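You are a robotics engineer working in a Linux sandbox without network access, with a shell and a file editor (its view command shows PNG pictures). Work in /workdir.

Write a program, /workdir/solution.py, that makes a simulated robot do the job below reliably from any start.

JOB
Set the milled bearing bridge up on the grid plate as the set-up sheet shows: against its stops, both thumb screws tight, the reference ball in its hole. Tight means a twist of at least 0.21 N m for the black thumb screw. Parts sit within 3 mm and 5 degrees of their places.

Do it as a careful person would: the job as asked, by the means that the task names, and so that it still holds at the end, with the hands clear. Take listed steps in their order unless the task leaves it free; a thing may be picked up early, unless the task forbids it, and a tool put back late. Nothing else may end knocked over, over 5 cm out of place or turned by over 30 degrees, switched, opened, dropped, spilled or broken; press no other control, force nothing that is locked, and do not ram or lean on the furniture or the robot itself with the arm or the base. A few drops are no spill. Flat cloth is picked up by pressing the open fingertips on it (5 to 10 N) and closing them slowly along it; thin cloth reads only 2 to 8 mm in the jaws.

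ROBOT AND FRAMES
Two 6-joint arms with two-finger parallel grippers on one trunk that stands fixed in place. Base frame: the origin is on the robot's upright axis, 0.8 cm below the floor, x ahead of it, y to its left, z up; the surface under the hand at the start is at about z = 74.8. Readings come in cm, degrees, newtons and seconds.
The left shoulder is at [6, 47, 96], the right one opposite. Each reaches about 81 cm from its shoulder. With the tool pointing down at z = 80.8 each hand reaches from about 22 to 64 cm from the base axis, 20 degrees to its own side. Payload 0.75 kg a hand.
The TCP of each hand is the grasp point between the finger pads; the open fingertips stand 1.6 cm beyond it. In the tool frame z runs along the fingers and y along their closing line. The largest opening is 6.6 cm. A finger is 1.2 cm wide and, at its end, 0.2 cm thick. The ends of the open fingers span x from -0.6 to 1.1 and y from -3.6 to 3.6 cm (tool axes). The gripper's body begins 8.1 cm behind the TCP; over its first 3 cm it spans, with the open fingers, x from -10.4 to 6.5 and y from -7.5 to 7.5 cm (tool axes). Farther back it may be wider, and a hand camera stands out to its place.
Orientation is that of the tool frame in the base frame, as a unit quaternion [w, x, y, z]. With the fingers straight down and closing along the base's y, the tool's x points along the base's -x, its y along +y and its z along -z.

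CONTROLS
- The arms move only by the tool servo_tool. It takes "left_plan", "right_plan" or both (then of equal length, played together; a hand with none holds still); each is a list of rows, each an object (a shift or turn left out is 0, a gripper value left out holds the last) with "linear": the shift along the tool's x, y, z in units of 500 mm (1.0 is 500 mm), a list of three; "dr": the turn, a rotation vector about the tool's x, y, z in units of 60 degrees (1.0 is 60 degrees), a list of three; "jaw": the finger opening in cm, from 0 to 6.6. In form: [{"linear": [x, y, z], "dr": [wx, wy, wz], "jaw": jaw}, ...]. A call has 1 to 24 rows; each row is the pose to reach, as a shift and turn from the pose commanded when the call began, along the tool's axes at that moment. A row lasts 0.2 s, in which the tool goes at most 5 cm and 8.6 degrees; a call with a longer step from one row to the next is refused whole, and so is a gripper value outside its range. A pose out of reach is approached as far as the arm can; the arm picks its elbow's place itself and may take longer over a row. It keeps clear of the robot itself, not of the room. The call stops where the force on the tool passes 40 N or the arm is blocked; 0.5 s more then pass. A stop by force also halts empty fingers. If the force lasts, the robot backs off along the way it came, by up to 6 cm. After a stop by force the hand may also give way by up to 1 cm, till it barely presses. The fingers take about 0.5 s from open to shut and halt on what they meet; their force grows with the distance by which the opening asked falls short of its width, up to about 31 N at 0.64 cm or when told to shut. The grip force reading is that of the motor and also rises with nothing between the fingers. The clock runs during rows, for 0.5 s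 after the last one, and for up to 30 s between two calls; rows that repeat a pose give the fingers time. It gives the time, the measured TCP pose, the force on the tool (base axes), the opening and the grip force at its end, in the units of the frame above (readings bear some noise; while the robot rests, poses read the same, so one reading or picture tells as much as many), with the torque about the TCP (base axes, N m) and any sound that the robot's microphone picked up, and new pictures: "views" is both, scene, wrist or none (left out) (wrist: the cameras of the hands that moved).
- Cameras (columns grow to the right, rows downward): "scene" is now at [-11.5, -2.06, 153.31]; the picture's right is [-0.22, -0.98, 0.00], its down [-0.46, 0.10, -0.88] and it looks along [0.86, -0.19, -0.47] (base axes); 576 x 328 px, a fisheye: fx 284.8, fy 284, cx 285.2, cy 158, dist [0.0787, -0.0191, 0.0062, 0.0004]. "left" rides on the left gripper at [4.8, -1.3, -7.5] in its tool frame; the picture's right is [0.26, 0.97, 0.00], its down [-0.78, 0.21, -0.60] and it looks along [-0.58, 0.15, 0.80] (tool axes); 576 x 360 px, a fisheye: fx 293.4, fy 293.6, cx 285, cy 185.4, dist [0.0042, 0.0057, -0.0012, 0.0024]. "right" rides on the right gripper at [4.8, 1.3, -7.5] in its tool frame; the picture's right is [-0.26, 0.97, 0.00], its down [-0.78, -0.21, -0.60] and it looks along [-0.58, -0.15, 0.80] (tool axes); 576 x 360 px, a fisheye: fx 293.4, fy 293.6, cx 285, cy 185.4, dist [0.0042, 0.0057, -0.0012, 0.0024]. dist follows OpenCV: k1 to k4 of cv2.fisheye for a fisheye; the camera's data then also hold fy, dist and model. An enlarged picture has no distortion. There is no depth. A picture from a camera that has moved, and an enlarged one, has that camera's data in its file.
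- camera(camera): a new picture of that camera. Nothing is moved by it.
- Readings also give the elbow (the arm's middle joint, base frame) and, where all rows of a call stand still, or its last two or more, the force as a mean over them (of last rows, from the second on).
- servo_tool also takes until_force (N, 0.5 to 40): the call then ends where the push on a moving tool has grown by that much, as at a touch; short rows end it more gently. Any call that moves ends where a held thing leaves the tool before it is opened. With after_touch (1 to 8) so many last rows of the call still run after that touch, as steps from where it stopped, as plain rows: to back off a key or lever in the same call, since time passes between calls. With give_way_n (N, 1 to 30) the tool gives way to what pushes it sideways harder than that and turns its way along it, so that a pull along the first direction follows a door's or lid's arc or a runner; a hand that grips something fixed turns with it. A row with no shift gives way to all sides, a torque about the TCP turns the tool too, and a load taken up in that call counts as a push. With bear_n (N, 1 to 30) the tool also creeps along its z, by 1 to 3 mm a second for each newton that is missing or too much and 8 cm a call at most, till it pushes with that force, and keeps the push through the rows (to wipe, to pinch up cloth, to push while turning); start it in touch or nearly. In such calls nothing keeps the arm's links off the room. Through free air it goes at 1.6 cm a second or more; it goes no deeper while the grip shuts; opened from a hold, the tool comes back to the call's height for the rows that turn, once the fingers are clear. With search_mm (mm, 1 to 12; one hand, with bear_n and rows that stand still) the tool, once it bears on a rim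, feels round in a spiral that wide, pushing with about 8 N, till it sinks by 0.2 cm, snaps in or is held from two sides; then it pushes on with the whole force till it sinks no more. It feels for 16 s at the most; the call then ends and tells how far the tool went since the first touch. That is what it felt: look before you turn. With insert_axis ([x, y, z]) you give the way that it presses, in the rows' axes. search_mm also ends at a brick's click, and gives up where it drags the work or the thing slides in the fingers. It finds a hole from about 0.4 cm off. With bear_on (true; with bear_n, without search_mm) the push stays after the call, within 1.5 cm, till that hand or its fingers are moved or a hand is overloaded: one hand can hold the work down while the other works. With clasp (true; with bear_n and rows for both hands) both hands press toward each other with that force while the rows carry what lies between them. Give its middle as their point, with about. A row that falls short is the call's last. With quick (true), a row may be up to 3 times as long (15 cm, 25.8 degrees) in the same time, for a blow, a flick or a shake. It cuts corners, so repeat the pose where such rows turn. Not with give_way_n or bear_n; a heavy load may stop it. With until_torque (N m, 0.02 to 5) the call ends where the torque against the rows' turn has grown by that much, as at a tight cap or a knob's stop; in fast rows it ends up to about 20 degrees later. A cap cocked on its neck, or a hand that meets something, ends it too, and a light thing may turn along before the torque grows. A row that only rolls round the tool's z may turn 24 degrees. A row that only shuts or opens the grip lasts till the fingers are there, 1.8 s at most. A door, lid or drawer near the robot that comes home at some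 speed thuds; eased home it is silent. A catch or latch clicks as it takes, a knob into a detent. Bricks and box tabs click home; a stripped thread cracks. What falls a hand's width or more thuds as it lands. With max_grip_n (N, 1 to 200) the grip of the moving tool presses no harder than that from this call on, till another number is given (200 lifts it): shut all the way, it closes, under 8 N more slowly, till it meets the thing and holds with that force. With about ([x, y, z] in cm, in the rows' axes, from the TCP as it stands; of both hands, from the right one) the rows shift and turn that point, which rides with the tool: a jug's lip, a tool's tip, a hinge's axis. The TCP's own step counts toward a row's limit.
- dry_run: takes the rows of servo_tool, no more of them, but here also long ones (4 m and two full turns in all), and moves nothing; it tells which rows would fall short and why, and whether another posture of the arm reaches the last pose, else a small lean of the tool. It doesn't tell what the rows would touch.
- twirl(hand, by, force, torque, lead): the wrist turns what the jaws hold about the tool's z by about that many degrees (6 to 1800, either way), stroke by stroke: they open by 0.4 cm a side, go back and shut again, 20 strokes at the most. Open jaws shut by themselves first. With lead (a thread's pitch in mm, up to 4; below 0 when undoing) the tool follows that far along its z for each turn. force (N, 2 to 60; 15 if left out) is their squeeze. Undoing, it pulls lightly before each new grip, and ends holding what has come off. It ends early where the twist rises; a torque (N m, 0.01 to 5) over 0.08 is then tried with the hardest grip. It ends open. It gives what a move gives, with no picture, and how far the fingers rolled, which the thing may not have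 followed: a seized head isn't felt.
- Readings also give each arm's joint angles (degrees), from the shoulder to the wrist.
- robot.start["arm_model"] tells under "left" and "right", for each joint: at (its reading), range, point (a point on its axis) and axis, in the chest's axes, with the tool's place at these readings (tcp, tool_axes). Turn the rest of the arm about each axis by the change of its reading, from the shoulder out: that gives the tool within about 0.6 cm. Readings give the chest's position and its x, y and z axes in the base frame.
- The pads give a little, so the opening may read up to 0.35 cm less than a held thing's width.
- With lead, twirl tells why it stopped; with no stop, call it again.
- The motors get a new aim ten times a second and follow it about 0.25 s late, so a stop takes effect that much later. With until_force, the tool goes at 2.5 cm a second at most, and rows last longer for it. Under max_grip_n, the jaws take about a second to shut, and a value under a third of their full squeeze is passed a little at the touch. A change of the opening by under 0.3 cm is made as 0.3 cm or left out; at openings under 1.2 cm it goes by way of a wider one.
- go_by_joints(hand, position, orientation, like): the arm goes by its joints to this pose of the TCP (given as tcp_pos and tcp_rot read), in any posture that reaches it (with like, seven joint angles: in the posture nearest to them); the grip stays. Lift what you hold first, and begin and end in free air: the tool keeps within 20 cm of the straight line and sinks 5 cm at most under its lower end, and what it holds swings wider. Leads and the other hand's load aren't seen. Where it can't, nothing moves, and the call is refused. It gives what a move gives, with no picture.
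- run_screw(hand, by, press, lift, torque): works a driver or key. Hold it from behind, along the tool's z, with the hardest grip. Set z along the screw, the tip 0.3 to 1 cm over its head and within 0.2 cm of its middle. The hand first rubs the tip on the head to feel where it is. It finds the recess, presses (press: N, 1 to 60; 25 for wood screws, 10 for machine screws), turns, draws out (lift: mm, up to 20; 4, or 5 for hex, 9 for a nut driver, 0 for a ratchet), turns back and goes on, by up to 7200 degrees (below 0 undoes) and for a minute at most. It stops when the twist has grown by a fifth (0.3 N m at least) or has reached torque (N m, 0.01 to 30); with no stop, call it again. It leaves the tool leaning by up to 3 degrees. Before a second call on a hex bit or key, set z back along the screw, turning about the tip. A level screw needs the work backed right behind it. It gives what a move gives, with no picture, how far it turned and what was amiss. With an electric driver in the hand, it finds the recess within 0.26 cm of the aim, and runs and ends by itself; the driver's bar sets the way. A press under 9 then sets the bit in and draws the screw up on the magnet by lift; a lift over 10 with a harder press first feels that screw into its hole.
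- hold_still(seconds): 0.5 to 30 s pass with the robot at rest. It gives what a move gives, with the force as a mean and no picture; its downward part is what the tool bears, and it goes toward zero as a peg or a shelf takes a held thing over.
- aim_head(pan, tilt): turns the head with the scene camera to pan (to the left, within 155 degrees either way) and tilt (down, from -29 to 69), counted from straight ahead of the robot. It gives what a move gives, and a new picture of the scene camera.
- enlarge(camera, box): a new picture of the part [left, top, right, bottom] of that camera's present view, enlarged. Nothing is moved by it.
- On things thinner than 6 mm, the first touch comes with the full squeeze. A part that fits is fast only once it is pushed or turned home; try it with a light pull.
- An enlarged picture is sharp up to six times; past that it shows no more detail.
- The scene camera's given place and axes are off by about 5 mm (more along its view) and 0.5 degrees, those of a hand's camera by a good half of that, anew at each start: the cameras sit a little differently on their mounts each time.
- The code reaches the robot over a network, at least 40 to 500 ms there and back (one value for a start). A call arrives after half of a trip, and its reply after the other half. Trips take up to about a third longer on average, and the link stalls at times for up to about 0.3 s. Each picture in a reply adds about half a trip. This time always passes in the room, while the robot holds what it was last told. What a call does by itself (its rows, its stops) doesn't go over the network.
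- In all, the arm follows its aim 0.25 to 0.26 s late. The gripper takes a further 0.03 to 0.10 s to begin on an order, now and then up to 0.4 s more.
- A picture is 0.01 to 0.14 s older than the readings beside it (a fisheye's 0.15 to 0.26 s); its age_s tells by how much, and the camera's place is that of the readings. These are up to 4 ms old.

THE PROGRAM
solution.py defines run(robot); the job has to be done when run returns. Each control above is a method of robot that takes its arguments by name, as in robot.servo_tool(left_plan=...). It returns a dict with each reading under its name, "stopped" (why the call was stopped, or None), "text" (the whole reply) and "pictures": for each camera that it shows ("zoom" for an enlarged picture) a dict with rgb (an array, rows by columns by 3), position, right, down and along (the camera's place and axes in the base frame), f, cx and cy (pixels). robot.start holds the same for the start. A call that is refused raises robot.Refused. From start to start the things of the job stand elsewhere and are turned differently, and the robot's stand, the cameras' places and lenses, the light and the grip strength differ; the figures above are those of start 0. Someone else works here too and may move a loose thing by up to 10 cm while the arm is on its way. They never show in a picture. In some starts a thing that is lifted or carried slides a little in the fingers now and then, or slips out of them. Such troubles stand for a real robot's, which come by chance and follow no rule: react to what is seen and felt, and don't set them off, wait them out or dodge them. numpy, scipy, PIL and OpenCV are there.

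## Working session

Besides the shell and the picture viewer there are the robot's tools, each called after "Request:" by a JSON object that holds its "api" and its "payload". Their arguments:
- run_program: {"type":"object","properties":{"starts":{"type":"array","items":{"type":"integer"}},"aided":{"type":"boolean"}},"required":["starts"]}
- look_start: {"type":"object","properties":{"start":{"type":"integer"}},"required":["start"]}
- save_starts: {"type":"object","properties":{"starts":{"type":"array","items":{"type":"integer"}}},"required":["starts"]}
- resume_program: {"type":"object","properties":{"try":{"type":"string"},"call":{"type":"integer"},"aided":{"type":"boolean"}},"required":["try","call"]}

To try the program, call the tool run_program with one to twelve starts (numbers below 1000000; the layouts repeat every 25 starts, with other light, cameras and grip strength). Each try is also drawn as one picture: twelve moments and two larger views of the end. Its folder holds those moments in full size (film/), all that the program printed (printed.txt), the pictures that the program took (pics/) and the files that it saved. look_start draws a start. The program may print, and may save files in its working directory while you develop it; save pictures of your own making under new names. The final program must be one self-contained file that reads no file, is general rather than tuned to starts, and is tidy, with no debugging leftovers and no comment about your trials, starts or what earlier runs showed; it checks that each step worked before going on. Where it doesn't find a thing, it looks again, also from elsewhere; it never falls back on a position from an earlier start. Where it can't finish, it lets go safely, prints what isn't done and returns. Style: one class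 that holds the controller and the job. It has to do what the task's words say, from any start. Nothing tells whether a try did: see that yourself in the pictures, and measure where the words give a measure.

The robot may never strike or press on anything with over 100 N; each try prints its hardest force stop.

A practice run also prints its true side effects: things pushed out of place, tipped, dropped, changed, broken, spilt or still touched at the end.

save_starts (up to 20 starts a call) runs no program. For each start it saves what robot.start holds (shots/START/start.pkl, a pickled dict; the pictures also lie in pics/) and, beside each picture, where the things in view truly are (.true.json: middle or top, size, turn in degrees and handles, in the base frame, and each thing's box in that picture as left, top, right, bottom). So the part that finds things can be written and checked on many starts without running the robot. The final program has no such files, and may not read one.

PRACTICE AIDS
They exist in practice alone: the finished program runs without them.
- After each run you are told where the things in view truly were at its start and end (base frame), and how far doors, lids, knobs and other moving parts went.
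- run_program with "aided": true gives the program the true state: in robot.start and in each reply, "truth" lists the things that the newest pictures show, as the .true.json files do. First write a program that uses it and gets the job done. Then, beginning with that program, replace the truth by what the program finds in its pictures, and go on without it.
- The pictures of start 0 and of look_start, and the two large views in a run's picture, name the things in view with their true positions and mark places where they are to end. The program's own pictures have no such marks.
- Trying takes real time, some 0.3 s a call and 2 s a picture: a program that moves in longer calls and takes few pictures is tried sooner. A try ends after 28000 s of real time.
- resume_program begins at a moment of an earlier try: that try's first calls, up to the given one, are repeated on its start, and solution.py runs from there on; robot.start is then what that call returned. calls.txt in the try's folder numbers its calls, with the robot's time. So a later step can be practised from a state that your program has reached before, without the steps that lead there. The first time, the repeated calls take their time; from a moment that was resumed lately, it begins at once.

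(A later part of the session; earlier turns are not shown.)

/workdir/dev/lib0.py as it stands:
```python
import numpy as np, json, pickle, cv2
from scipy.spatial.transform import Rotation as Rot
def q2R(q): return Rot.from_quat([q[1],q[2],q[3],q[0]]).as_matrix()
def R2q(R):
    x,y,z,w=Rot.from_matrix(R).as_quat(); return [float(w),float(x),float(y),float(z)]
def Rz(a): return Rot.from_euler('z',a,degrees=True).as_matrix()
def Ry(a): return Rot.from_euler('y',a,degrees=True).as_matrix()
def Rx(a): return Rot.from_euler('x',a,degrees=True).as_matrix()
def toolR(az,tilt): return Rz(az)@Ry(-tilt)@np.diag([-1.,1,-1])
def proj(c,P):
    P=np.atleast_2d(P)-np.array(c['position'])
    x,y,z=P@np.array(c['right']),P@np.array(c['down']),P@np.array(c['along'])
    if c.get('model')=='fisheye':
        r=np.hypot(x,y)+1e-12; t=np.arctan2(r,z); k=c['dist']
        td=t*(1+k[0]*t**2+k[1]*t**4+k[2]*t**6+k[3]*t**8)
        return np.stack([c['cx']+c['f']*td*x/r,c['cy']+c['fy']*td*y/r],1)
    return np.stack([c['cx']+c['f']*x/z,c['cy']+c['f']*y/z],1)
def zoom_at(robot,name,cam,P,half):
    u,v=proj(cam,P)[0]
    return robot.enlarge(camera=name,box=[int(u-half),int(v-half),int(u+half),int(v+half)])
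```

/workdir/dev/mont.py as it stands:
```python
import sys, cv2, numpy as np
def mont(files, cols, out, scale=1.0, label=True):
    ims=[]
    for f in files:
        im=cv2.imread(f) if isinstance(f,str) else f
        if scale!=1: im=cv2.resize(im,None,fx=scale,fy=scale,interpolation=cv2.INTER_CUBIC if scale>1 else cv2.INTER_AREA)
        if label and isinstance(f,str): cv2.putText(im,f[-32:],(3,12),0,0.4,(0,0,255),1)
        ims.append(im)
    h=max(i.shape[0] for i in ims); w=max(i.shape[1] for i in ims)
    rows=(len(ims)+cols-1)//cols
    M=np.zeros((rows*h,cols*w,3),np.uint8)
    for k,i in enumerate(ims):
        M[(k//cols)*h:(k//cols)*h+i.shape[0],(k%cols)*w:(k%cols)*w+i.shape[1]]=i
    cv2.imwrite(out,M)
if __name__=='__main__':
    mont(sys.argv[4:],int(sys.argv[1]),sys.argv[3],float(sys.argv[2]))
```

Request:
{"api": "run_program", "payload": {"starts": [1], "aided": true}}

```text
start 1: the program ran to its end; ended at 10 s after 10 calls; force stops 0; side effects: none; picture: runs/005_start1/film.png
truly, at the start (base frame, cm): blue support middle [49.4, 29.9, 75.6], turned -83.0 degrees; red stop pin middle [49.9, 25.8, 76.6], turned -83.0 degrees; blue support middle [50.5, 21.6, 75.6], turned -83.0 degrees; red stop pin middle [54.2, 30.5, 76.6], turned -83.0 degrees; blue support middle [54.7, 26.4, 75.6], turned -83.0 degrees; red stop pin middle [55.2, 22.2, 76.6], turned -83.0 degrees; reference ball middle [55.7, 18.0, 77.6], turned -83.0 degrees; milled bearing bridge middle [47.7, -35.0, 75.0], turned -89.0 degrees; yellow clamp middle [60.3, -26.6, 76.7], turned -83.0 degrees; yellow clamp middle [65.6, -25.9, 76.7], turned -83.0 degrees; black thumb screw middle [61.7, -37.8, 77.5], turned -83.0 degrees; black thumb screw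 middle [67.0, -37.2, 77.5], turned -83.0 degrees; set-up sheet middle [76.9, 23.3, 86.6], turned -83.0 degrees
truly, at the end (base frame, cm): blue support middle [49.4, 29.9, 75.6], turned -83.0 degrees; red stop pin middle [49.9, 25.8, 76.6], turned -83.0 degrees; blue support middle [50.5, 21.6, 75.6], turned -83.0 degrees; red stop pin middle [54.2, 30.5, 76.6], turned -83.0 degrees; blue support middle [54.7, 26.4, 75.6], turned -83.0 degrees; red stop pin middle [55.2, 22.2, 76.6], turned -83.0 degrees; reference ball middle [55.7, 18.0, 77.6], turned -83.0 degrees; milled bearing bridge middle [47.7, -35.0, 75.0], turned -89.0 degrees; yellow clamp middle [60.3, -26.6, 76.7], turned -83.0 degrees; yellow clamp middle [65.6, -25.9, 76.7], turned -83.0 degrees; black thumb screw middle [61.7, -37.8, 77.5], turned -83.0 degrees; black thumb screw middle [67.0, -37.2, 77.5], turned -83.0 degrees
time_s: 1.6
left_tcp_pos: [25.18, 44.93, 104.84]
left_tcp_rot: [-0.003, 0.002, 1.0, 0.0]
left_wrist_force: [6.4, -1.2, 4.0]
left_ft_torque: [0.07, -0.15, -0.02]
left_finger_gap: 6.6
left_finger_force: 0.1
left_joint angles: [6.2, -31.5, 0.0, 121.3, 0.0, 90.6, 6.0]
left_elbow: [-4.58, 48.11, 124.72]
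right_tcp_pos: [36.47, -66.65, 102.25]
right_tcp_rot: [-0.012, 0.001, 1.0, 0.008]
right_wrist_force: [2.5, -2.2, 0.9]
right_ft_torque: [0.06, 0.11, 0.03]
right_finger_gap: 6.6
right_finger_force: 0.2
right_joint angles: [-32.8, 2.1, 0.0, 94.7, -0.1, 84.9, -32.7]
right_elbow: [11.9, -50.81, 125.78]
chest position: [-0.02, 0.0, 96.0]
chest axes: [[1.0, 0.0001, 0.0], [-0.0001, 1.0, 0.0], [0.0, 0.0, 1.0]]
head pan, tilt: [-3.3, 32.2]
time_s: 3.1
left_tcp_pos: [25.14, 44.93, 104.79]
left_tcp_rot: [-0.003, 0.002, 1.0, 0.0]
left_wrist_force: [7.1, -1.9, 4.6]
left_ft_torque: [0.1, -0.1, 0.01]
left_finger_gap: 6.6
left_finger_force: 0.1
left_joint angles: [6.2, -31.5, 0.0, 121.4, 0.0, 90.6, 6.0]
left_elbow: [-4.58, 48.11, 124.72]
right_tcp_pos: [36.47, -66.65, 102.25]
right_tcp_rot: [-0.012, 0.001, 1.0, 0.008]
right_wrist_force: [2.7, -1.8, 2.3]
right_ft_torque: [0.08, 0.13, -0.03]
right_finger_gap: 6.6
right_finger_force: 0.0
right_joint angles: [-32.8, 2.1, 0.0, 94.7, -0.1, 84.9, -32.7]
right_elbow: [11.9, -50.81, 125.78]
chest position: [-0.02, 0.0, 96.0]
chest axes: [[1.0, 0.0, 0.0], [0.0, 1.0, 0.0], [0.0, 0.0, 1.0]]
head pan, tilt: [-19.9, 45.0]
it found no way there; nothing moved
time_s: 8.9
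left_tcp_pos: [34.96, 0.12, 118.81]
left_tcp_rot: [0.369, 0.56, 0.67, -0.317]
left_wrist_force: [-8.4, 9.9, -6.3]
left_ft_torque: [0.32, 0.05, -0.13]
left_finger_gap: 6.6
left_finger_force: 0.0
left_joint angles: [49.0, 8.3, 0.0, 73.0, 35.2, 50.4, -41.4]
left_elbow: [12.72, 39.31, 124.81]
right_tcp_pos: [36.46, -66.66, 102.25]
right_tcp_rot: [-0.012, 0.001, 1.0, 0.008]
right_wrist_force: [3.0, -1.8, 1.9]
right_ft_torque: [0.03, 0.12, 0.03]
right_finger_gap: 6.6
right_finger_force: 0.1
right_joint angles: [-32.8, 2.1, 0.0, 94.7, -0.1, 84.9, -32.7]
right_elbow: [11.9, -50.81, 125.78]
chest position: [-0.02, 0.0, 96.0]
chest axes: [[1.0, 0.0, 0.0], [0.0, 1.0, 0.0], [0.0, 0.0, 1.0]]
head pan, tilt: [9.9, 30.1]
it found no way there; nothing moved
```

```bash
cd /workdir && python3 dev/mont.py 2 1.4 /tmp/m1.png $(ls runs/005_start1/pics/*zoom*.png)
```

```text
(no output)
```

View /tmp/m1.png

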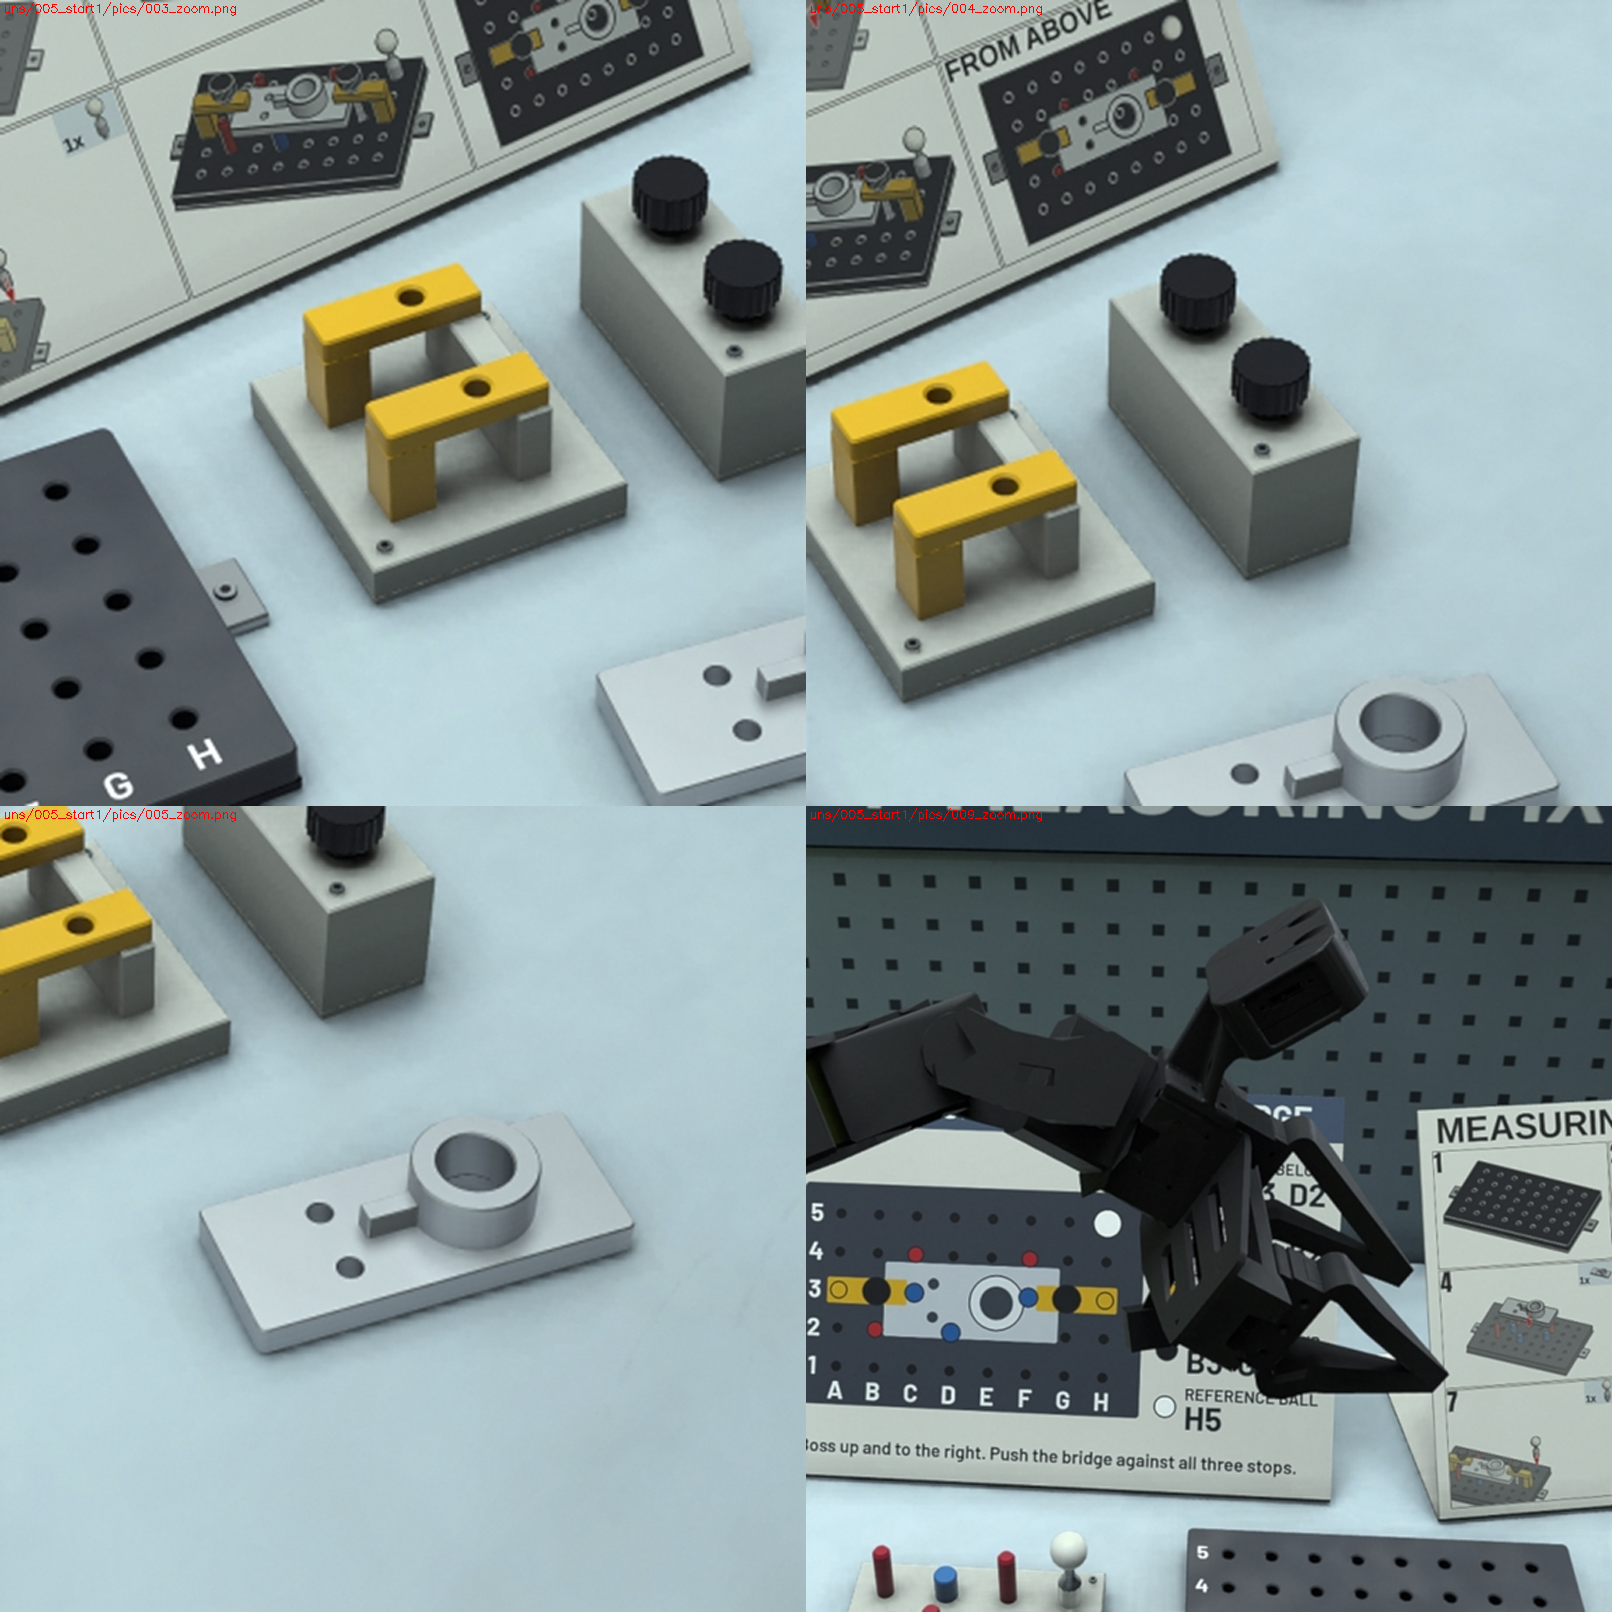

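```bash
cd /workdir && cat >> dev/lib0.py <<'E'
class Dev:
    def __init__(s,robot):
        s.robot=robot; s.r=dict(robot.start); s.log=[]; s.cmd={}
    def call(s,name,tag='',**kw):
        r=getattr(s.robot,name)(**kw)
        s.r.update({k:v for k,v in r.items()})
        s.log.append(dict(name=name,tag=tag,kw=kw,r=r,cmd=dict(s.cmd)))
        return r
    def pose(s,h): return np.array(s.r[h+'_tcp_pos']),q2R(s.r[h+'_tcp_rot'])
    def jump(s,h,p,R):
        s.cmd[h]=(np.array(p,float),R)
        return s.call('go_by_joints',hand=h,position=[float(x) for x in p],orientation=R2q(R))
    def move(s,h,p,R,jaw=None,hold=1,step=3.0,tag='',**kw):
        p0,R0=s.cmd[h]; d=R0.T@(np.array(p)-p0); w=Rot.from_matrix(R0.T@R).as_rotvec(degrees=True)
        n=int(max(1,np.ceil(np.linalg.norm(d)/step),np.ceil(np.linalg.norm(w)/7)))
        rows=[dict(linear=(d*min(1,i/n)/50).tolist(),dr=(w*min(1,i/n)/60).tolist()) for i in range(1,n+1+hold)]
        if jaw is not None:
            for x in rows: x['jaw']=jaw
        s.cmd[h]=(np.array(p,float),R)
        return s.call('servo_tool',tag,**{h+'_plan':rows},**kw)
    def show(s,h,tag=''):
        p,R=s.pose(h); c,C=s.cmd[h]
        print(tag,h,'t',s.r['time_s'],'cmd',c.round(2),'err',(p-c).round(2),Rot.from_matrix(R@C.T).as_rotvec(degrees=True).round(1),'F',s.r[h+'_wrist_force'],s.r[h+'_ft_torque'],'q',s.r[h+'_joint angles'],'gap',s.r[h+'_finger_gap'],s.r[h+'_finger_force'],s.r['stopped'])
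    def save(s): pickle.dump(dict(start=s.robot.start,log=s.log),open('log.pkl','wb'))
E
cat dev/lib0.py > solution.py; cat >> solution.py <<'E'
def run(robot):
    d=Dev(robot)
    try:
        o=np.array([57.1,-3.4,75.3]); B=Rz(-83)
        W=lambda u,v,w:o+B@np.array([u,v,w])
        d.jump('left',[25,45,105],toolR(0,0))
        d.jump('right',[25,-47,105],toolR(0,0))
        r=d.call('aim_head',pan=-2,tilt=47); cam=r['pictures']['scene']
        for P,half in ((W(0,0,0),50),(W(-27,-1,0),35),(W(28,2,0),35)):
            u,v=proj(cam,P)[0]; d.call('enlarge',camera='scene',box=[int(u-half),int(v-half),int(u+half),int(v+half)])
        for h,az0 in (('left',-45),('right',40)):
            sg=1 if h=='right' else -1
            d.jump(h,W(sg*10,-10,16),toolR(az0,25)); d.show(h)
            for u,v,w,az,tilt in ((10,-10,16,0,10),(10,-10,12,0,10),(10,-6,10,0,20),(6,-3,8,0,35),(4.5,0,5,0,35),(4.5,0,4,0,45),(4.5,0,4,30,45),(4.5,0,4,-30,45),(-4.5,0,5,0,50),(10,-10,12,0,10)):
                d.move(h,W(sg*u,v,w),toolR(az0+az,tilt),hold=3,views='wrist'); d.show(h)
            for jaw in (3,1.2,0):
                d.move(h,*d.cmd[h],jaw=jaw,hold=5,views='wrist'); d.show(h)
            d.move(h,*d.cmd[h],jaw=6.6,hold=3)
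            if h=='left':
                d.jump('left',[25,45,105],toolR(0,0))
        h='right'
        d.move(h,W(0,0,5),toolR(40,42),hold=3,views='wrist'); d.show(h)
        for ax in (np.array([0,0,1.]),Rz(40)@np.array([1.,0,0]),Rz(40)@np.array([0,1.,0])):
            for st in (.2,.2,.2,.4,.5,-.2,-.2,-.2,-.4,-.5,-.5,.5):
                d.move(h,d.cmd[h][0]+ax*st,d.cmd[h][1],hold=3,views='wrist',tag='step'); d.show(h,'step')
    finally: d.save()
E
```

```text
(no output)
```

Request:
{"api": "run_program", "payload": {"starts": [1], "aided": true}}

```text
start 1: the program ran to its end; ended at 147 s after 74 calls; force stops 0; side effects: none; picture: runs/006_start1/film.png
truly, at the start (base frame, cm): blue support middle [49.4, 29.9, 75.6], turned -83.0 degrees; red stop pin middle [49.9, 25.8, 76.6], turned -83.0 degrees; blue support middle [50.5, 21.6, 75.6], turned -83.0 degrees; red stop pin middle [54.2, 30.5, 76.6], turned -83.0 degrees; blue support middle [54.7, 26.4, 75.6], turned -83.0 degrees; red stop pin middle [55.2, 22.2, 76.6], turned -83.0 degrees; reference ball middle [55.7, 18.0, 77.6], turned -83.0 degrees; milled bearing bridge middle [47.7, -35.0, 75.0], turned -89.0 degrees; yellow clamp middle [60.3, -26.6, 76.7], turned -83.0 degrees; yellow clamp middle [65.6, -25.9, 76.7], turned -83.0 degrees; black thumb screw middle [61.7, -37.8, 77.5], turned -83.0 degrees; black thumb screw middle [67.0, -37.2, 77.5], turned -83.0 degrees; set-up sheet middle [76.9, 23.3, 86.6], turned -83.0 degrees
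truly, at the end (base frame, cm): blue support middle [49.4, 29.9, 75.6], turned -83.0 degrees; red stop pin middle [49.9, 25.8, 76.6], turned -83.0 degrees; blue support middle [50.5, 21.6, 75.6], turned -83.0 degrees; red stop pin middle [54.2, 30.5, 76.6], turned -83.0 degrees; blue support middle [54.7, 26.4, 75.6], turned -83.0 degrees; red stop pin middle [55.2, 22.2, 76.6], turned -83.0 degrees; reference ball middle [55.7, 18.0, 77.6], turned -83.0 degrees; milled bearing bridge middle [47.7, -35.0, 75.0], turned -89.0 degrees; yellow clamp middle [60.3, -26.6, 76.7], turned -83.0 degrees; yellow clamp middle [65.6, -25.9, 76.7], turned -83.0 degrees; black thumb screw middle [61.7, -37.8, 77.5], turned -83.0 degrees; black thumb screw middle [67.0, -37.2, 77.5], turned -83.0 degrees; leaflet middle [84.5, -24.0, 86.6], turned -73.0 degrees; set-up sheet middle [76.9, 23.3, 86.6], turned -83.0 degrees
1, 14.0, -9.1] [-0.24, 0.2, 0.02] q [40.5, 54.0, 0.0, 68.0, -1.0, 18.8, 1.0] gap 6.57 0.1 None
step right t 124.7 cmd [57.1 -3.4 80.3] err [-0.6  -0.62 -2.22] [-1.5  1.6  0.2] F [-4.6, -1.6, -2.8] [0.07, -0.2, 0.03] q [40.5, 54.0, 0.0, 66.8, -0.8, 19.4, 0.8] gap 6.57 0.1 None
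step right t 126.5 cmd [56.97 -3.25 80.3 ] err [-0.42 -0.75 -2.11] [-1.3  1.6 -0. ] F [-3.0, -3.2, -2.4] [0.28, -0.2, -0.04] q [40.5, 54.0, 0.0, 66.7, -1.0, 19.5, 1.3] gap 6.57 0.1 None
step right t 128.3 cmd [56.84 -3.09 80.3 ] err [-0.51 -0.63 -2.16] [-1.3  1.6 -0. ] F [-3.9, -3.6, -3.1] [0.25, -0.17, -0.02] q [40.9, 54.0, 0.0, 66.7, -1.6, 19.5, 2.1] gap 6.57 0.0 None
step right t 130.1 cmd [56.71 -2.94 80.3 ] err [-0.41 -0.67 -2.05] [-1.3  1.6 -0. ] F [-5.6, -5.9, -0.7] [0.2, -0.08, -0.05] q [41.0, 54.0, 0.0, 66.5, -1.9, 19.7, 2.5] gap 6.57 0.1 None
step right t 131.9 cmd [56.46 -2.63 80.3 ] err [-0.4  -0.72 -2.06] [-1.3  1.6 -0. ] F [-6.1, -4.8, -1.9] [0.25, -0.08, -0.03] q [41.4, 54.0, 0.0, 66.5, -2.7, 19.7, 3.6] gap 6.57 0.1 None
step right t 133.8 cmd [56.14 -2.25 80.3 ] err [-0.47 -0.68 -2.07] [-1.4  1.7  0.1] F [2.7, 0.0, -3.2] [0.16, -0.05, -0.04] q [42.0, 54.0, 0.0, 66.5, -3.7, 19.7, 4.9] gap 6.57 0.1 None
step right t 135.5 cmd [56.26 -2.4  80.3 ] err [-0.6  -0.54 -2.09] [-1.5  1.6  0. ] F [-5.2, -5.0, -1.6] [0.22, -0.2, 0.02] q [42.0, 54.0, 0.0, 66.5, -3.7, 19.8, 4.9] gap 6.57 0.2 None
step right t 137.3 cmd [56.39 -2.56 80.3 ] err [-0.65 -0.35 -1.98] [-1.4  1.5  0.2] F [-8.0, -6.4, -1.4] [0.13, -0.3, 0.07] q [41.9, 54.0, 0.0, 66.3, -3.4, 19.9, 4.4] gap 6.57 0.0 None
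step right t 139.1 cmd [56.52 -2.71 80.3 ] err [-0.6  -0.41 -1.98] [-1.5  1.5  0.1] F [-7.1, -4.9, -0.9] [0.11, -0.26, 0.07] q [41.6, 54.0, 0.0, 66.3, -3.0, 19.9, 3.8] gap 6.57 0.1 None
step right t 140.9 cmd [56.78 -3.02 80.3 ] err [-0.58 -0.44 -1.99] [-1.5  1.5  0.1] F [-8.7, -6.3, -0.6] [0.12, -0.29, 0.06] q [41.1, 54.0, 0.0, 66.3, -2.0, 19.9, 2.6] gap 6.57 0.2 None
step right t 142.7 cmd [57.1 -3.4 80.3] err [-0.68 -0.3  -1.98] [-1.5  1.5  0.1] F [-2.3, -0.7, -1.8] [-0.01, -0.09, 0.02] q [40.8, 54.0, 0.0, 66.3, -1.3, 19.8, 1.6] gap 6.57 0.1 None
step right t 144.5 cmd [57.42 -3.78 80.3 ] err [-0.62 -0.39 -1.99] [-1.3  1.6  0.1] F [4.0, 4.5, -2.4] [-0.25, 0.17, 0.04] q [40.1, 54.0, 0.0, 66.3, -0.1, 19.8, 0.1] gap 6.57 0.0 None
step right t 146.3 cmd [57.1 -3.4 80.3] err [-0.38 -0.64 -1.96] [-1.2  1.5 -0. ] F [8.1, 6.2, -2.4] [-0.15, 0.33, -0.07] q [40.3, 54.0, 0.0, 66.3, -0.7, 19.7, 0.9] gap 6.57 0.0 None
```

```bash
cd /workdir; ls runs/006_start1; cat runs/006_start1/printed.txt
```

```text
calls.txt
film
film.png
log.pkl
pics
printed.txt
solution.py
 left t 8.7 cmd [45.96  5.31 91.3 ] err [-0.52  0.38 -1.01] [1.1 1.2 0.1] F [-9.6, 10.2, 0.2] [0.19, 0.23, 0.03] q [46.5, 31.6, 0.0, 77.4, -0.7, 47.6, 1.9] gap 6.6 0.0 None
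 left t 10.7 cmd [45.96  5.31 91.3 ] err [-0.37  0.23 -1.02] [ 1.   0.9 -0. ] F [-14.3, 14.7, -3.1] [-0.16, -0.28, -0.01] q [46.4, 42.4, 0.0, 55.5, -0.3, 73.5, 1.4] gap 6.6 0.0 None
 left t 12.7 cmd [45.96  5.31 87.3 ] err [-0.21  0.05 -0.4 ] [ 0.5  0.6 -0.1] F [3.1, -2.3, 4.8] [0.3, 0.15, -0.02] q [46.4, 44.1, 0.0, 59.0, -0.3, 67.7, 1.4] gap 6.6 0.0 None
 left t 14.7 cmd [49.93  5.79 85.3 ] err [-0.12  0.3  -0.69] [1.  0.7 0.1] F [5.5, -5.2, 3.3] [0.26, 0.16, -0.04] q [42.9, 44.2, 0.0, 64.9, 0.6, 52.2, -2.5] gap 6.6 0.1 None
 left t 16.9 cmd [53.39  2.19 83.3 ] err [-0.24  0.39 -0.74] [0.9 1.2 0.4] F [-3.8, 5.4, 3.6] [0.22, 0.13, -0.05] q [42.9, 48.4, 0.0, 65.7, 2.1, 32.5, -3.2] gap 6.6 0.0 None
 left t 18.9 cmd [56.55  1.07 80.3 ] err [-0.29  0.48 -1.12] [ 0.9  0.8 -0.1] F [-17.0, 14.9, 3.6] [-0.11, -0.36, 0.01] q [41.6, 58.4, 0.0, 52.8, 3.3, 35.0, -5.6] gap 6.6 0.0 None
 left t 20.9 cmd [56.55  1.07 79.3 ] err [-0.42  0.45 -2.04] [ 1.4  1.2 -0.2] F [13.0, -11.0, -4.0] [0.15, 0.2, 0.05] q [41.5, 56.9, 0.0, 64.2, 9.3, 16.0, -11.9] gap 6.6 0.1 None
 left t 23.5 cmd [56.55  1.07 79.3 ] err [-0.38  0.37 -1.11] [ 1.1  1.  -0.2] F [-11.9, 16.0, 5.9] [-0.31, 0.05, -0.13] q [48.8, 60.0, 0.0, 56.1, -44.5, 33.8, 64.4] gap 6.6 0.1 None
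 left t 26.8 cmd [56.55  1.07 79.3 ] err [-0.4   0.37 -1.23] [ 1.   0.9 -0.3] F [-17.4, 11.6, 5.6] [0.08, -0.33, 0.14] q [34.5, 62.3, 0.0, 51.7, 45.6, 39.8, -69.6] gap 6.6 0.0 None
 left t 28.9 cmd [57.65 -7.87 80.3 ] err [-0.79  1.42 -1.58] [ 1.7  1.6 -4.1] F [-18.5, 18.6, 6.1] [-0.01, 0.1, -0.03] q [45.7, 70.1, 0.0, 36.3, 5.6, 26.1, -7.4] gap 6.6 0.0 None
 left t 31.9 cmd [45.96  5.31 87.3 ] err [ 0.46  2.02 -2.17] [ 1.8  2.  -4. ] F [16.0, -16.2, -4.2] [-0.24, -0.08, 0.05] q [44.2, 44.6, 0.0, 61.3, 0.9, 66.9, -5.2] gap 6.6 0.1 None
 left t 34.2 cmd [45.96  5.31 87.3 ] err [ 0.28  2.23 -2.19] [ 2.1  2.1 -3.8] F [-2.3, 1.0, -5.2] [-0.16, -0.28, 0.01] q [44.2, 44.2, 0.0, 62.1, 0.7, 66.9, -4.9] gap 3.0 0.1 None
 left t 36.6 cmd [45.96  5.31 87.3 ] err [ 0.3   2.26 -2.19] [ 2.2  2.1 -3.9] F [-0.8, 0.0, -5.2] [-0.28, -0.12, 0.04] q [44.2, 44.2, 0.0, 62.1, 0.6, 66.9, -4.9] gap 1.2 0.2 None
 left t 39.0 cmd [45.96  5.31 87.3 ] err [ 0.31  2.28 -2.19] [ 2.2  2.1 -3.9] F [-0.4, 0.2, -6.3] [-0.28, -0.13, 0.04] q [44.2, 44.2, 0.0, 62.1, 0.6, 66.9, -4.9] gap 0.0 25.7 None
 right t 45.8 cmd [ 48.39 -14.54  91.3 ] err [-0.45 -0.41 -0.85] [-1.   1.4  0. ] F [-9.5, -6.3, 0.0] [-0.26, 0.18, 0.08] q [36.9, 23.7, 0.0, 90.4, 2.1, 42.7, -4.3] gap 6.6 0.1 None
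 right t 47.8 cmd [ 48.39 -14.54  91.3 ] err [-0.16 -0.33 -0.75] [-0.5  0.9 -0.2] F [-13.2, -9.5, -2.1] [0.31, -0.21, -0.01] q [37.0, 32.2, 0.0, 73.1, 0.7, 65.8, -3.0] gap 6.6 0.0 None
 right t 49.8 cmd [ 48.39 -14.54  87.3 ] err [-0.13 -0.21 -0.29] [-0.1  0.6 -0.3] F [1.6, 1.4, 5.2] [-0.12, 0.31, -0.04] q [37.1, 34.4, 0.0, 76.4, 0.7, 59.8, -2.9] gap 6.6 0.1 None
 right t 51.8 cmd [ 52.36 -14.06  85.3 ] err [-0.35 -0.14 -0.4 ] [-0.5  0.6 -0. ] F [1.5, 0.2, 4.3] [-0.26, 0.21, 0.04] q [34.9, 36.9, 0.0, 78.0, 2.3, 46.1, -6.5] gap 6.6 0.1 None
 right t 54.0 cmd [54.85 -9.72 83.3 ] err [ 0.01 -0.22 -0.59] [-0.6  1.1 -0.2] F [0.6, 0.6, 3.9] [-0.25, 0.23, 0.06] q [36.5, 41.5, 0.0, 79.0, 4.7, 25.7, -6.8] gap 6.6 0.0 None
 right t 56.0 cmd [57.65 -7.87 80.3 ] err [-0.43 -0.28 -1.05] [-0.7  1.2 -0.1] F [-14.3, -9.0, 3.6] [0.18, -0.28, -0.04] q [36.5, 50.7, 0.0, 68.2, 4.7, 27.6, -6.9] gap 6.6 0.1 None
 right t 58.0 cmd [57.65 -7.87 79.3 ] err [-0.38 -0.14 -1.7 ] [-1.1  1.6  0.1] F [8.5, 6.7, -2.9] [-0.22, 0.24, 0.15] q [36.5, 50.6, 0.0, 76.7, 14.3, 10.0, -16.7] gap 6.6 0.1 None
 right t 60.6 cmd [57.65 -7.87 79.3 ] err [-0.46 -0.25 -0.99] [-0.7  0.9 -0.2] F [-15.2, -6.2, 4.7] [0.11, -0.17, -0.26] q [29.0, 54.3, 0.0, 67.9, 54.1, 34.4, -80.3] gap 6.6 0.0 None
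 right t 64.2 cmd [57.65 -7.87 79.3 ] err [-0.46 -0.37 -0.95] [-0.5  1.   0. ] F [-9.7, -10.8, 6.1] [0.28, 0.06, 0.13] q [44.2, 52.5, 0.0, 71.5, -54.8, 28.7, 77.0] gap 6.6 0.1 None
 right t 66.7 cmd [56.55  1.07 80.3 ] err [-0.24 -0.37 -1.09] [-1.3  1.1 -0.3] F [-11.1, -12.4, 5.4] [-0.08, -0.04, 0.06] q [44.6, 57.0, 0.0, 62.6, -17.5, 12.8, 20.1] gap 6.6 0.0 None
 right t 69.7 cmd [ 48.39 -14.54  87.3 ] err [-0.38 -0.3  -1.87] [-1.   1.6 -0.1] F [14.3, 10.0, -5.1] [0.11, -0.31, 0.01] q [37.2, 35.9, 0.0, 76.8, 0.6, 59.2, -2.9] gap 6.6 0.1 None
 right t 72.1 cmd [ 48.39 -14.54  87.3 ] err [-0.46 -0.39 -1.86] [-1.3  1.7 -0.1] F [12.7, 9.2, -3.8] [0.19, -0.12, -0.03] q [37.2, 35.9, 0.0, 76.8, 0.5, 59.6, -2.8] gap 3.0 0.1 None
 right t 74.5 cmd [ 48.39 -14.54  87.3 ] err [-0.47 -0.36 -1.86] [-1.2  1.8 -0.1] F [13.3, 10.7, -5.4] [0.04, -0.23, 0.02] q [37.2, 35.9, 0.0, 76.8, 0.6, 59.6, -2.8] gap 1.2 0.1 None
 right t 76.9 cmd [ 48.39 -14.54  87.3 ] err [-0.49 -0.38 -1.88] [-1.2  1.8 -0.1] F [16.2, 11.4, -3.6] [-0.09, 0.32, -0.05] q [37.2, 35.8, 0.0, 77.0, 0.6, 59.4, -2.8] gap 0.0 25.8 None
 right t 81.7 cmd [57.1 -3.4 80.3] err [-0.24 -0.45 -1.18] [-0.9  1.1  0. ] F [-12.4, -12.4, 4.7] [0.14, -0.05, -0.03] q [40.4, 53.4, 0.0, 66.2, -0.8, 19.9, 0.9] gap 6.57 0.1 None
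step right t 83.5 cmd [57.1 -3.4 80.5] err [-0.31 -0.4  -1.41] [-1.1  1.3  0. ] F [-10.4, -9.7, 2.9] [0.3, -0.2, -0.04] q [40.5, 53.4, 0.0, 66.2, -0.9, 20.0, 1.2] gap 6.57 0.0 None
step right t 85.3 cmd [57.1 -3.4 80.7] err [-0.33 -0.41 -1.63] [-1.1  1.3  0. ] F [-6.6, -5.0, -0.1] [0.24, -0.26, 0.01] q [40.5, 53.4, 0.0, 66.2, -0.9, 20.1, 1.2] gap 6.57 0.1 None
step right t 87.1 cmd [57.1 -3.4 80.9] err [-0.36 -0.45 -1.86] [-1.2  1.5 -0. ] F [-0.5, -0.7, -2.6] [0.22, -0.22, 0.03] q [40.5, 53.4, 0.0, 66.2, -0.9, 20.3, 1.2] gap 6.57 0.1 None
step right t 89.0 cmd [57.1 -3.4 81.3] err [-0.4  -0.48 -2.3 ] [-1.3  1.4 -0.1] F [5.1, 4.6, -3.6] [0.21, -0.24, 0.0] q [40.5, 53.4, 0.0, 66.2, -0.9, 20.5, 1.2] gap 6.57 0.1 None
step right t 90.7 cmd [57.1 -3.4 81.8] err [-0.52 -0.6  -2.94] [-1.8  1.9 -0.1] F [2.9, 1.8, -6.2] [0.22, -0.24, 0.0] q [40.5, 53.4, 0.0, 66.2, -0.9, 21.1, 1.2] gap 6.57 0.0 None
step right t 92.5 cmd [57.1 -3.4 81.6] err [-0.51 -0.59 -2.72] [-1.7  2.  -0. ] F [-4.6, -3.2, -3.4] [0.05, -0.18, 0.07] q [40.5, 53.4, 0.0, 66.2, -0.9, 21.1, 1.1] gap 6.57 0.0 None
step right t 94.3 cmd [57.1 -3.4 81.4] err [-0.51 -0.59 -2.52] [-1.7  2.  -0. ] F [1.8, 1.2, -4.0] [-0.11, 0.14, -0.05] q [40.5, 53.4, 0.0, 66.2, -0.9, 21.1, 1.1] gap 6.57 0.0 None
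step right t 96.1 cmd [57.1 -3.4 81.2] err [-0.49 -0.57 -2.29] [-1.6  1.8 -0. ] F [0.5, 0.1, -1.7] [-0.2, 0.24, 0.01] q [40.5, 53.4, 0.0, 66.2, -0.9, 21.0, 1.1] gap 6.57 0.0 None
step right t 97.8 cmd [57.1 -3.4 80.8] err [-0.44 -0.53 -1.82] [-1.4  1.7 -0.1] F [-2.5, -4.5, 1.2] [-0.17, 0.3, -0.05] q [40.5, 53.4, 0.0, 66.2, -1.0, 20.7, 1.2] gap 6.57 0.1 None
step right t 99.6 cmd [57.1 -3.4 80.3] err [-0.29 -0.4  -1.16] [-1.   1.2 -0. ] F [-1.0, -3.2, 2.8] [-0.12, 0.32, -0.07] q [40.5, 53.4, 0.0, 66.2, -1.0, 20.0, 1.2] gap 6.57 0.0 None
step right t 101.4 cmd [57.1 -3.4 79.8] err [-0.25 -0.35 -0.88] [-0.8  0.9  0. ] F [-6.3, -6.7, 4.7] [-0.13, 0.13, 0.01] q [40.5, 53.7, 0.0, 66.2, -1.0, 19.5, 1.2] gap 6.57 0.1 None
step right t 103.2 cmd [57.1 -3.4 80.3] err [-0.28 -0.37 -1.41] [-0.9  1.1  0. ] F [-2.5, -2.0, 1.2] [0.2, -0.24, 0.0] q [40.5, 53.7, 0.0, 66.2, -1.0, 19.6, 1.2] gap 6.57 0.0 None
step right t 104.9 cmd [57.25 -3.27 80.3 ] err [-0.38 -0.47 -1.3 ] [-1.   1.1  0.1] F [-13.4, -10.5, 2.3] [0.21, -0.25, 0.0] q [40.5, 53.7, 0.0, 65.8, -1.0, 20.0, 1.1] gap 6.57 0.1 None
step right t 106.7 cmd [57.41 -3.14 80.3 ] err [-0.41 -0.5  -1.13] [-0.9  1.   0.1] F [-13.8, -11.3, 3.7] [0.17, -0.23, -0.01] q [40.5, 53.8, 0.0, 65.3, -1.0, 20.2, 1.1] gap 6.57 0.1 None
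step right t 108.5 cmd [57.56 -3.01 80.3 ] err [-0.32 -0.41 -1.13] [-0.9  1.   0.1] F [-15.0, -12.1, 3.6] [0.2, -0.31, 0.04] q [40.5, 54.4, 0.0, 64.0, -0.9, 20.9, 1.1] gap 6.57 0.0 None
step right t 110.3 cmd [57.87 -2.76 80.3 ] err [-0.38 -0.46 -1.16] [-0.9  1.   0.1] F [-13.5, -11.9, 4.3] [0.22, -0.29, -0.01] q [40.5, 55.1, 0.0, 62.6, -0.9, 21.6, 1.0] gap 6.57 0.0 None
step right t 112.1 cmd [58.25 -2.44 80.3 ] err [-0.36 -0.44 -1.12] [-0.9  1.   0.1] F [-13.8, -12.5, 3.7] [0.2, -0.25, 0.01] q [40.5, 56.2, 0.0, 60.3, -0.9, 22.8, 1.0] gap 6.57 0.0 None
step right t 113.9 cmd [58.1  -2.56 80.3 ] err [-0.23 -0.34 -1.19] [-0.9  1.   0.1] F [5.0, 4.9, 2.5] [-0.25, 0.21, 0.02] q [40.5, 56.2, 0.0, 60.4, -0.9, 22.7, 1.0] gap 6.57 0.1 None
step right t 115.7 cmd [57.94 -2.69 80.3 ] err [-0.31 -0.4  -1.64] [-1.1  1.3  0.1] F [7.6, 7.6, -1.8] [-0.25, 0.24, 0.02] q [40.5, 56.2, 0.0, 61.2, -0.9, 22.3, 1.0] gap 6.57 0.2 None
step right t 117.5 cmd [57.79 -2.82 80.3 ] err [-0.42 -0.53 -2.19] [-1.5  1.6  0.1] F [12.0, 9.9, -2.5] [-0.27, 0.24, 0.03] q [40.5, 56.2, 0.0, 62.2, -0.9, 21.8, 1.0] gap 6.57 0.0 None
step right t 119.3 cmd [57.48 -3.08 80.3 ] err [-0.54 -0.6  -2.87] [-1.9  2.   0.2] F [16.6, 14.3, -7.5] [-0.25, 0.25, -0.03] q [40.5, 56.0, 0.0, 63.8, -0.9, 20.9, 1.0] gap 6.57 0.1 None
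step right t 121.1 cmd [57.1 -3.4 80.3] err [-0.58 -0.65 -2.88] [-1.9  2.   0.2] F [16.3, 14.6, -8.1] [-0.24, 0.27, 0.01] q [40.5, 54.9, 0.0, 66.1, -1.0, 19.7, 1.0] gap 6.57 0.1 None
step right t 122.9 cmd [56.72 -3.72 80.3 ] err [-0.55 -0.62 -2.86] [-1.9  2.1  0.2] F [16.1, 14.0, -9.1] [-0.24, 0.2, 0.02] q [40.5, 54.0, 0.0, 68.0, -1.0, 18.8, 1.0] gap 6.57 0.1 None
step right t 124.7 cmd [57.1 -3.4 80.3] err [-0.6  -0.62 -2.22] [-1.5  1.6  0.2] F [-4.6, -1.6, -2.8] [0.07, -0.2, 0.03] q [40.5, 54.0, 0.0, 66.8, -0.8, 19.4, 0.8] gap 6.57 0.1 None
step right t 126.5 cmd [56.97 -3.25 80.3 ] err [-0.42 -0.75 -2.11] [-1.3  1.6 -0. ] F [-3.0, -3.2, -2.4] [0.28, -0.2, -0.04] q [40.5, 54.0, 0.0, 66.7, -1.0, 19.5, 1.3] gap 6.57 0.1 None
step right t 128.3 cmd [56.84 -3.09 80.3 ] err [-0.51 -0.63 -2.16] [-1.3  1.6 -0. ] F [-3.9, -3.6, -3.1] [0.25, -0.17, -0.02] q [40.9, 54.0, 0.0, 66.7, -1.6, 19.5, 2.1] gap 6.57 0.0 None
step right t 130.1 cmd [56.71 -2.94 80.3 ] err [-0.41 -0.67 -2.05] [-1.3  1.6 -0. ] F [-5.6, -5.9, -0.7] [0.2, -0.08, -0.05] q [41.0, 54.0, 0.0, 66.5, -1.9, 19.7, 2.5] gap 6.57 0.1 None
step right t 131.9 cmd [56.46 -2.63 80.3 ] err [-0.4  -0.72 -2.06] [-1.3  1.6 -0. ] F [-6.1, -4.8, -1.9] [0.25, -0.08, -0.03] q [41.4, 54.0, 0.0, 66.5, -2.7, 19.7, 3.6] gap 6.57 0.1 None
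step right t 133.8 cmd [56.14 -2.25 80.3 ] err [-0.47 -0.68 -2.07] [-1.4  1.7  0.1] F [2.7, 0.0, -3.2] [0.16, -0.05, -0.04] q [42.0, 54.0, 0.0, 66.5, -3.7, 19.7, 4.9] gap 6.57 0.1 None
step right t 135.5 cmd [56.26 -2.4  80.3 ] err [-0.6  -0.54 -2.09] [-1.5  1.6  0. ] F [-5.2, -5.0, -1.6] [0.22, -0.2, 0.02] q [42.0, 54.0, 0.0, 66.5, -3.7, 19.8, 4.9] gap 6.57 0.2 None
step right t 137.3 cmd [56.39 -2.56 80.3 ] err [-0.65 -0.35 -1.98] [-1.4  1.5  0.2] F [-8.0, -6.4, -1.4] [0.13, -0.3, 0.07] q [41.9, 54.0, 0.0, 66.3, -3.4, 19.9, 4.4] gap 6.57 0.0 None
step right t 139.1 cmd [56.52 -2.71 80.3 ] err [-0.6  -0.41 -1.98] [-1.5  1.5  0.1] F [-7.1, -4.9, -0.9] [0.11, -0.26, 0.07] q [41.6, 54.0, 0.0, 66.3, -3.0, 19.9, 3.8] gap 6.57 0.1 None
step right t 140.9 cmd [56.78 -3.02 80.3 ] err [-0.58 -0.44 -1.99] [-1.5  1.5  0.1] F [-8.7, -6.3, -0.6] [0.12, -0.29, 0.06] q [41.1, 54.0, 0.0, 66.3, -2.0, 19.9, 2.6] gap 6.57 0.2 None
step right t 142.7 cmd [57.1 -3.4 80.3] err [-0.68 -0.3  -1.98] [-1.5  1.5  0.1] F [-2.3, -0.7, -1.8] [-0.01, -0.09, 0.02] q [40.8, 54.0, 0.0, 66.3, -1.3, 19.8, 1.6] gap 6.57 0.1 None
step right t 144.5 cmd [57.42 -3.78 80.3 ] err [-0.62 -0.39 -1.99] [-1.3  1.6  0.1] F [4.0, 4.5, -2.4] [-0.25, 0.17, 0.04] q [40.1, 54.0, 0.0, 66.3, -0.1, 19.8, 0.1] gap 6.57 0.0 None
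step right t 146.3 cmd [57.1 -3.4 80.3] err [-0.38 -0.64 -1.96] [-1.2  1.5 -0. ] F [8.1, 6.2, -2.4] [-0.15, 0.33, -0.07] q [40.3, 54.0, 0.0, 66.3, -0.7, 19.7, 0.9] gap 6.57 0.0 None
```

```bash
cd /workdir && ls runs/006_start1/pics/*.png | tr '\n' ' ' | sed 's/runs.006_start1.pics.//g'; python3 dev/mont.py 3 1 /tmp/m1.png $(ls runs/006_start1/pics/*left.png | sed -n '2,14p' | sed 10d)
```

```text
000_left.png 000_right.png 000_scene.png 003_scene.png 004_zoom.png 005_zoom.png 006_zoom.png 008_left.png 010_left.png 011_left.png 012_left.png 014_left.png 015_left.png 016_left.png 018_left.png 019_left.png 021_left.png 022_left.png 024_left.png 025_left.png 030_right.png 032_right.png 033_right.png 034_right.png 036_right.png 037_right.png 038_right.png 040_right.png 041_right.png 043_right.png 044_right.png 046_right.png 047_right.png 050_right.png 051_right.png 052_right.png 054_right.png 055_right.png 056_right.png 058_right.png 059_right.png 060_right.png 062_right.png 063_right.png 064_right.png 066_right.png 067_right.png 068_right.png 070_right.png 071_right.png 072_right.png 073_right.png 075_right.png 076_right.png 077_right.png 078_right.png 080_right.png 081_right.png 082_right.png 083_right.png 085_right.png 086_right.png 087_right.png 088_right.png 090_right.png 091_right.png 092_right.png 093_right.png 095_right.png 096_right.png 
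```

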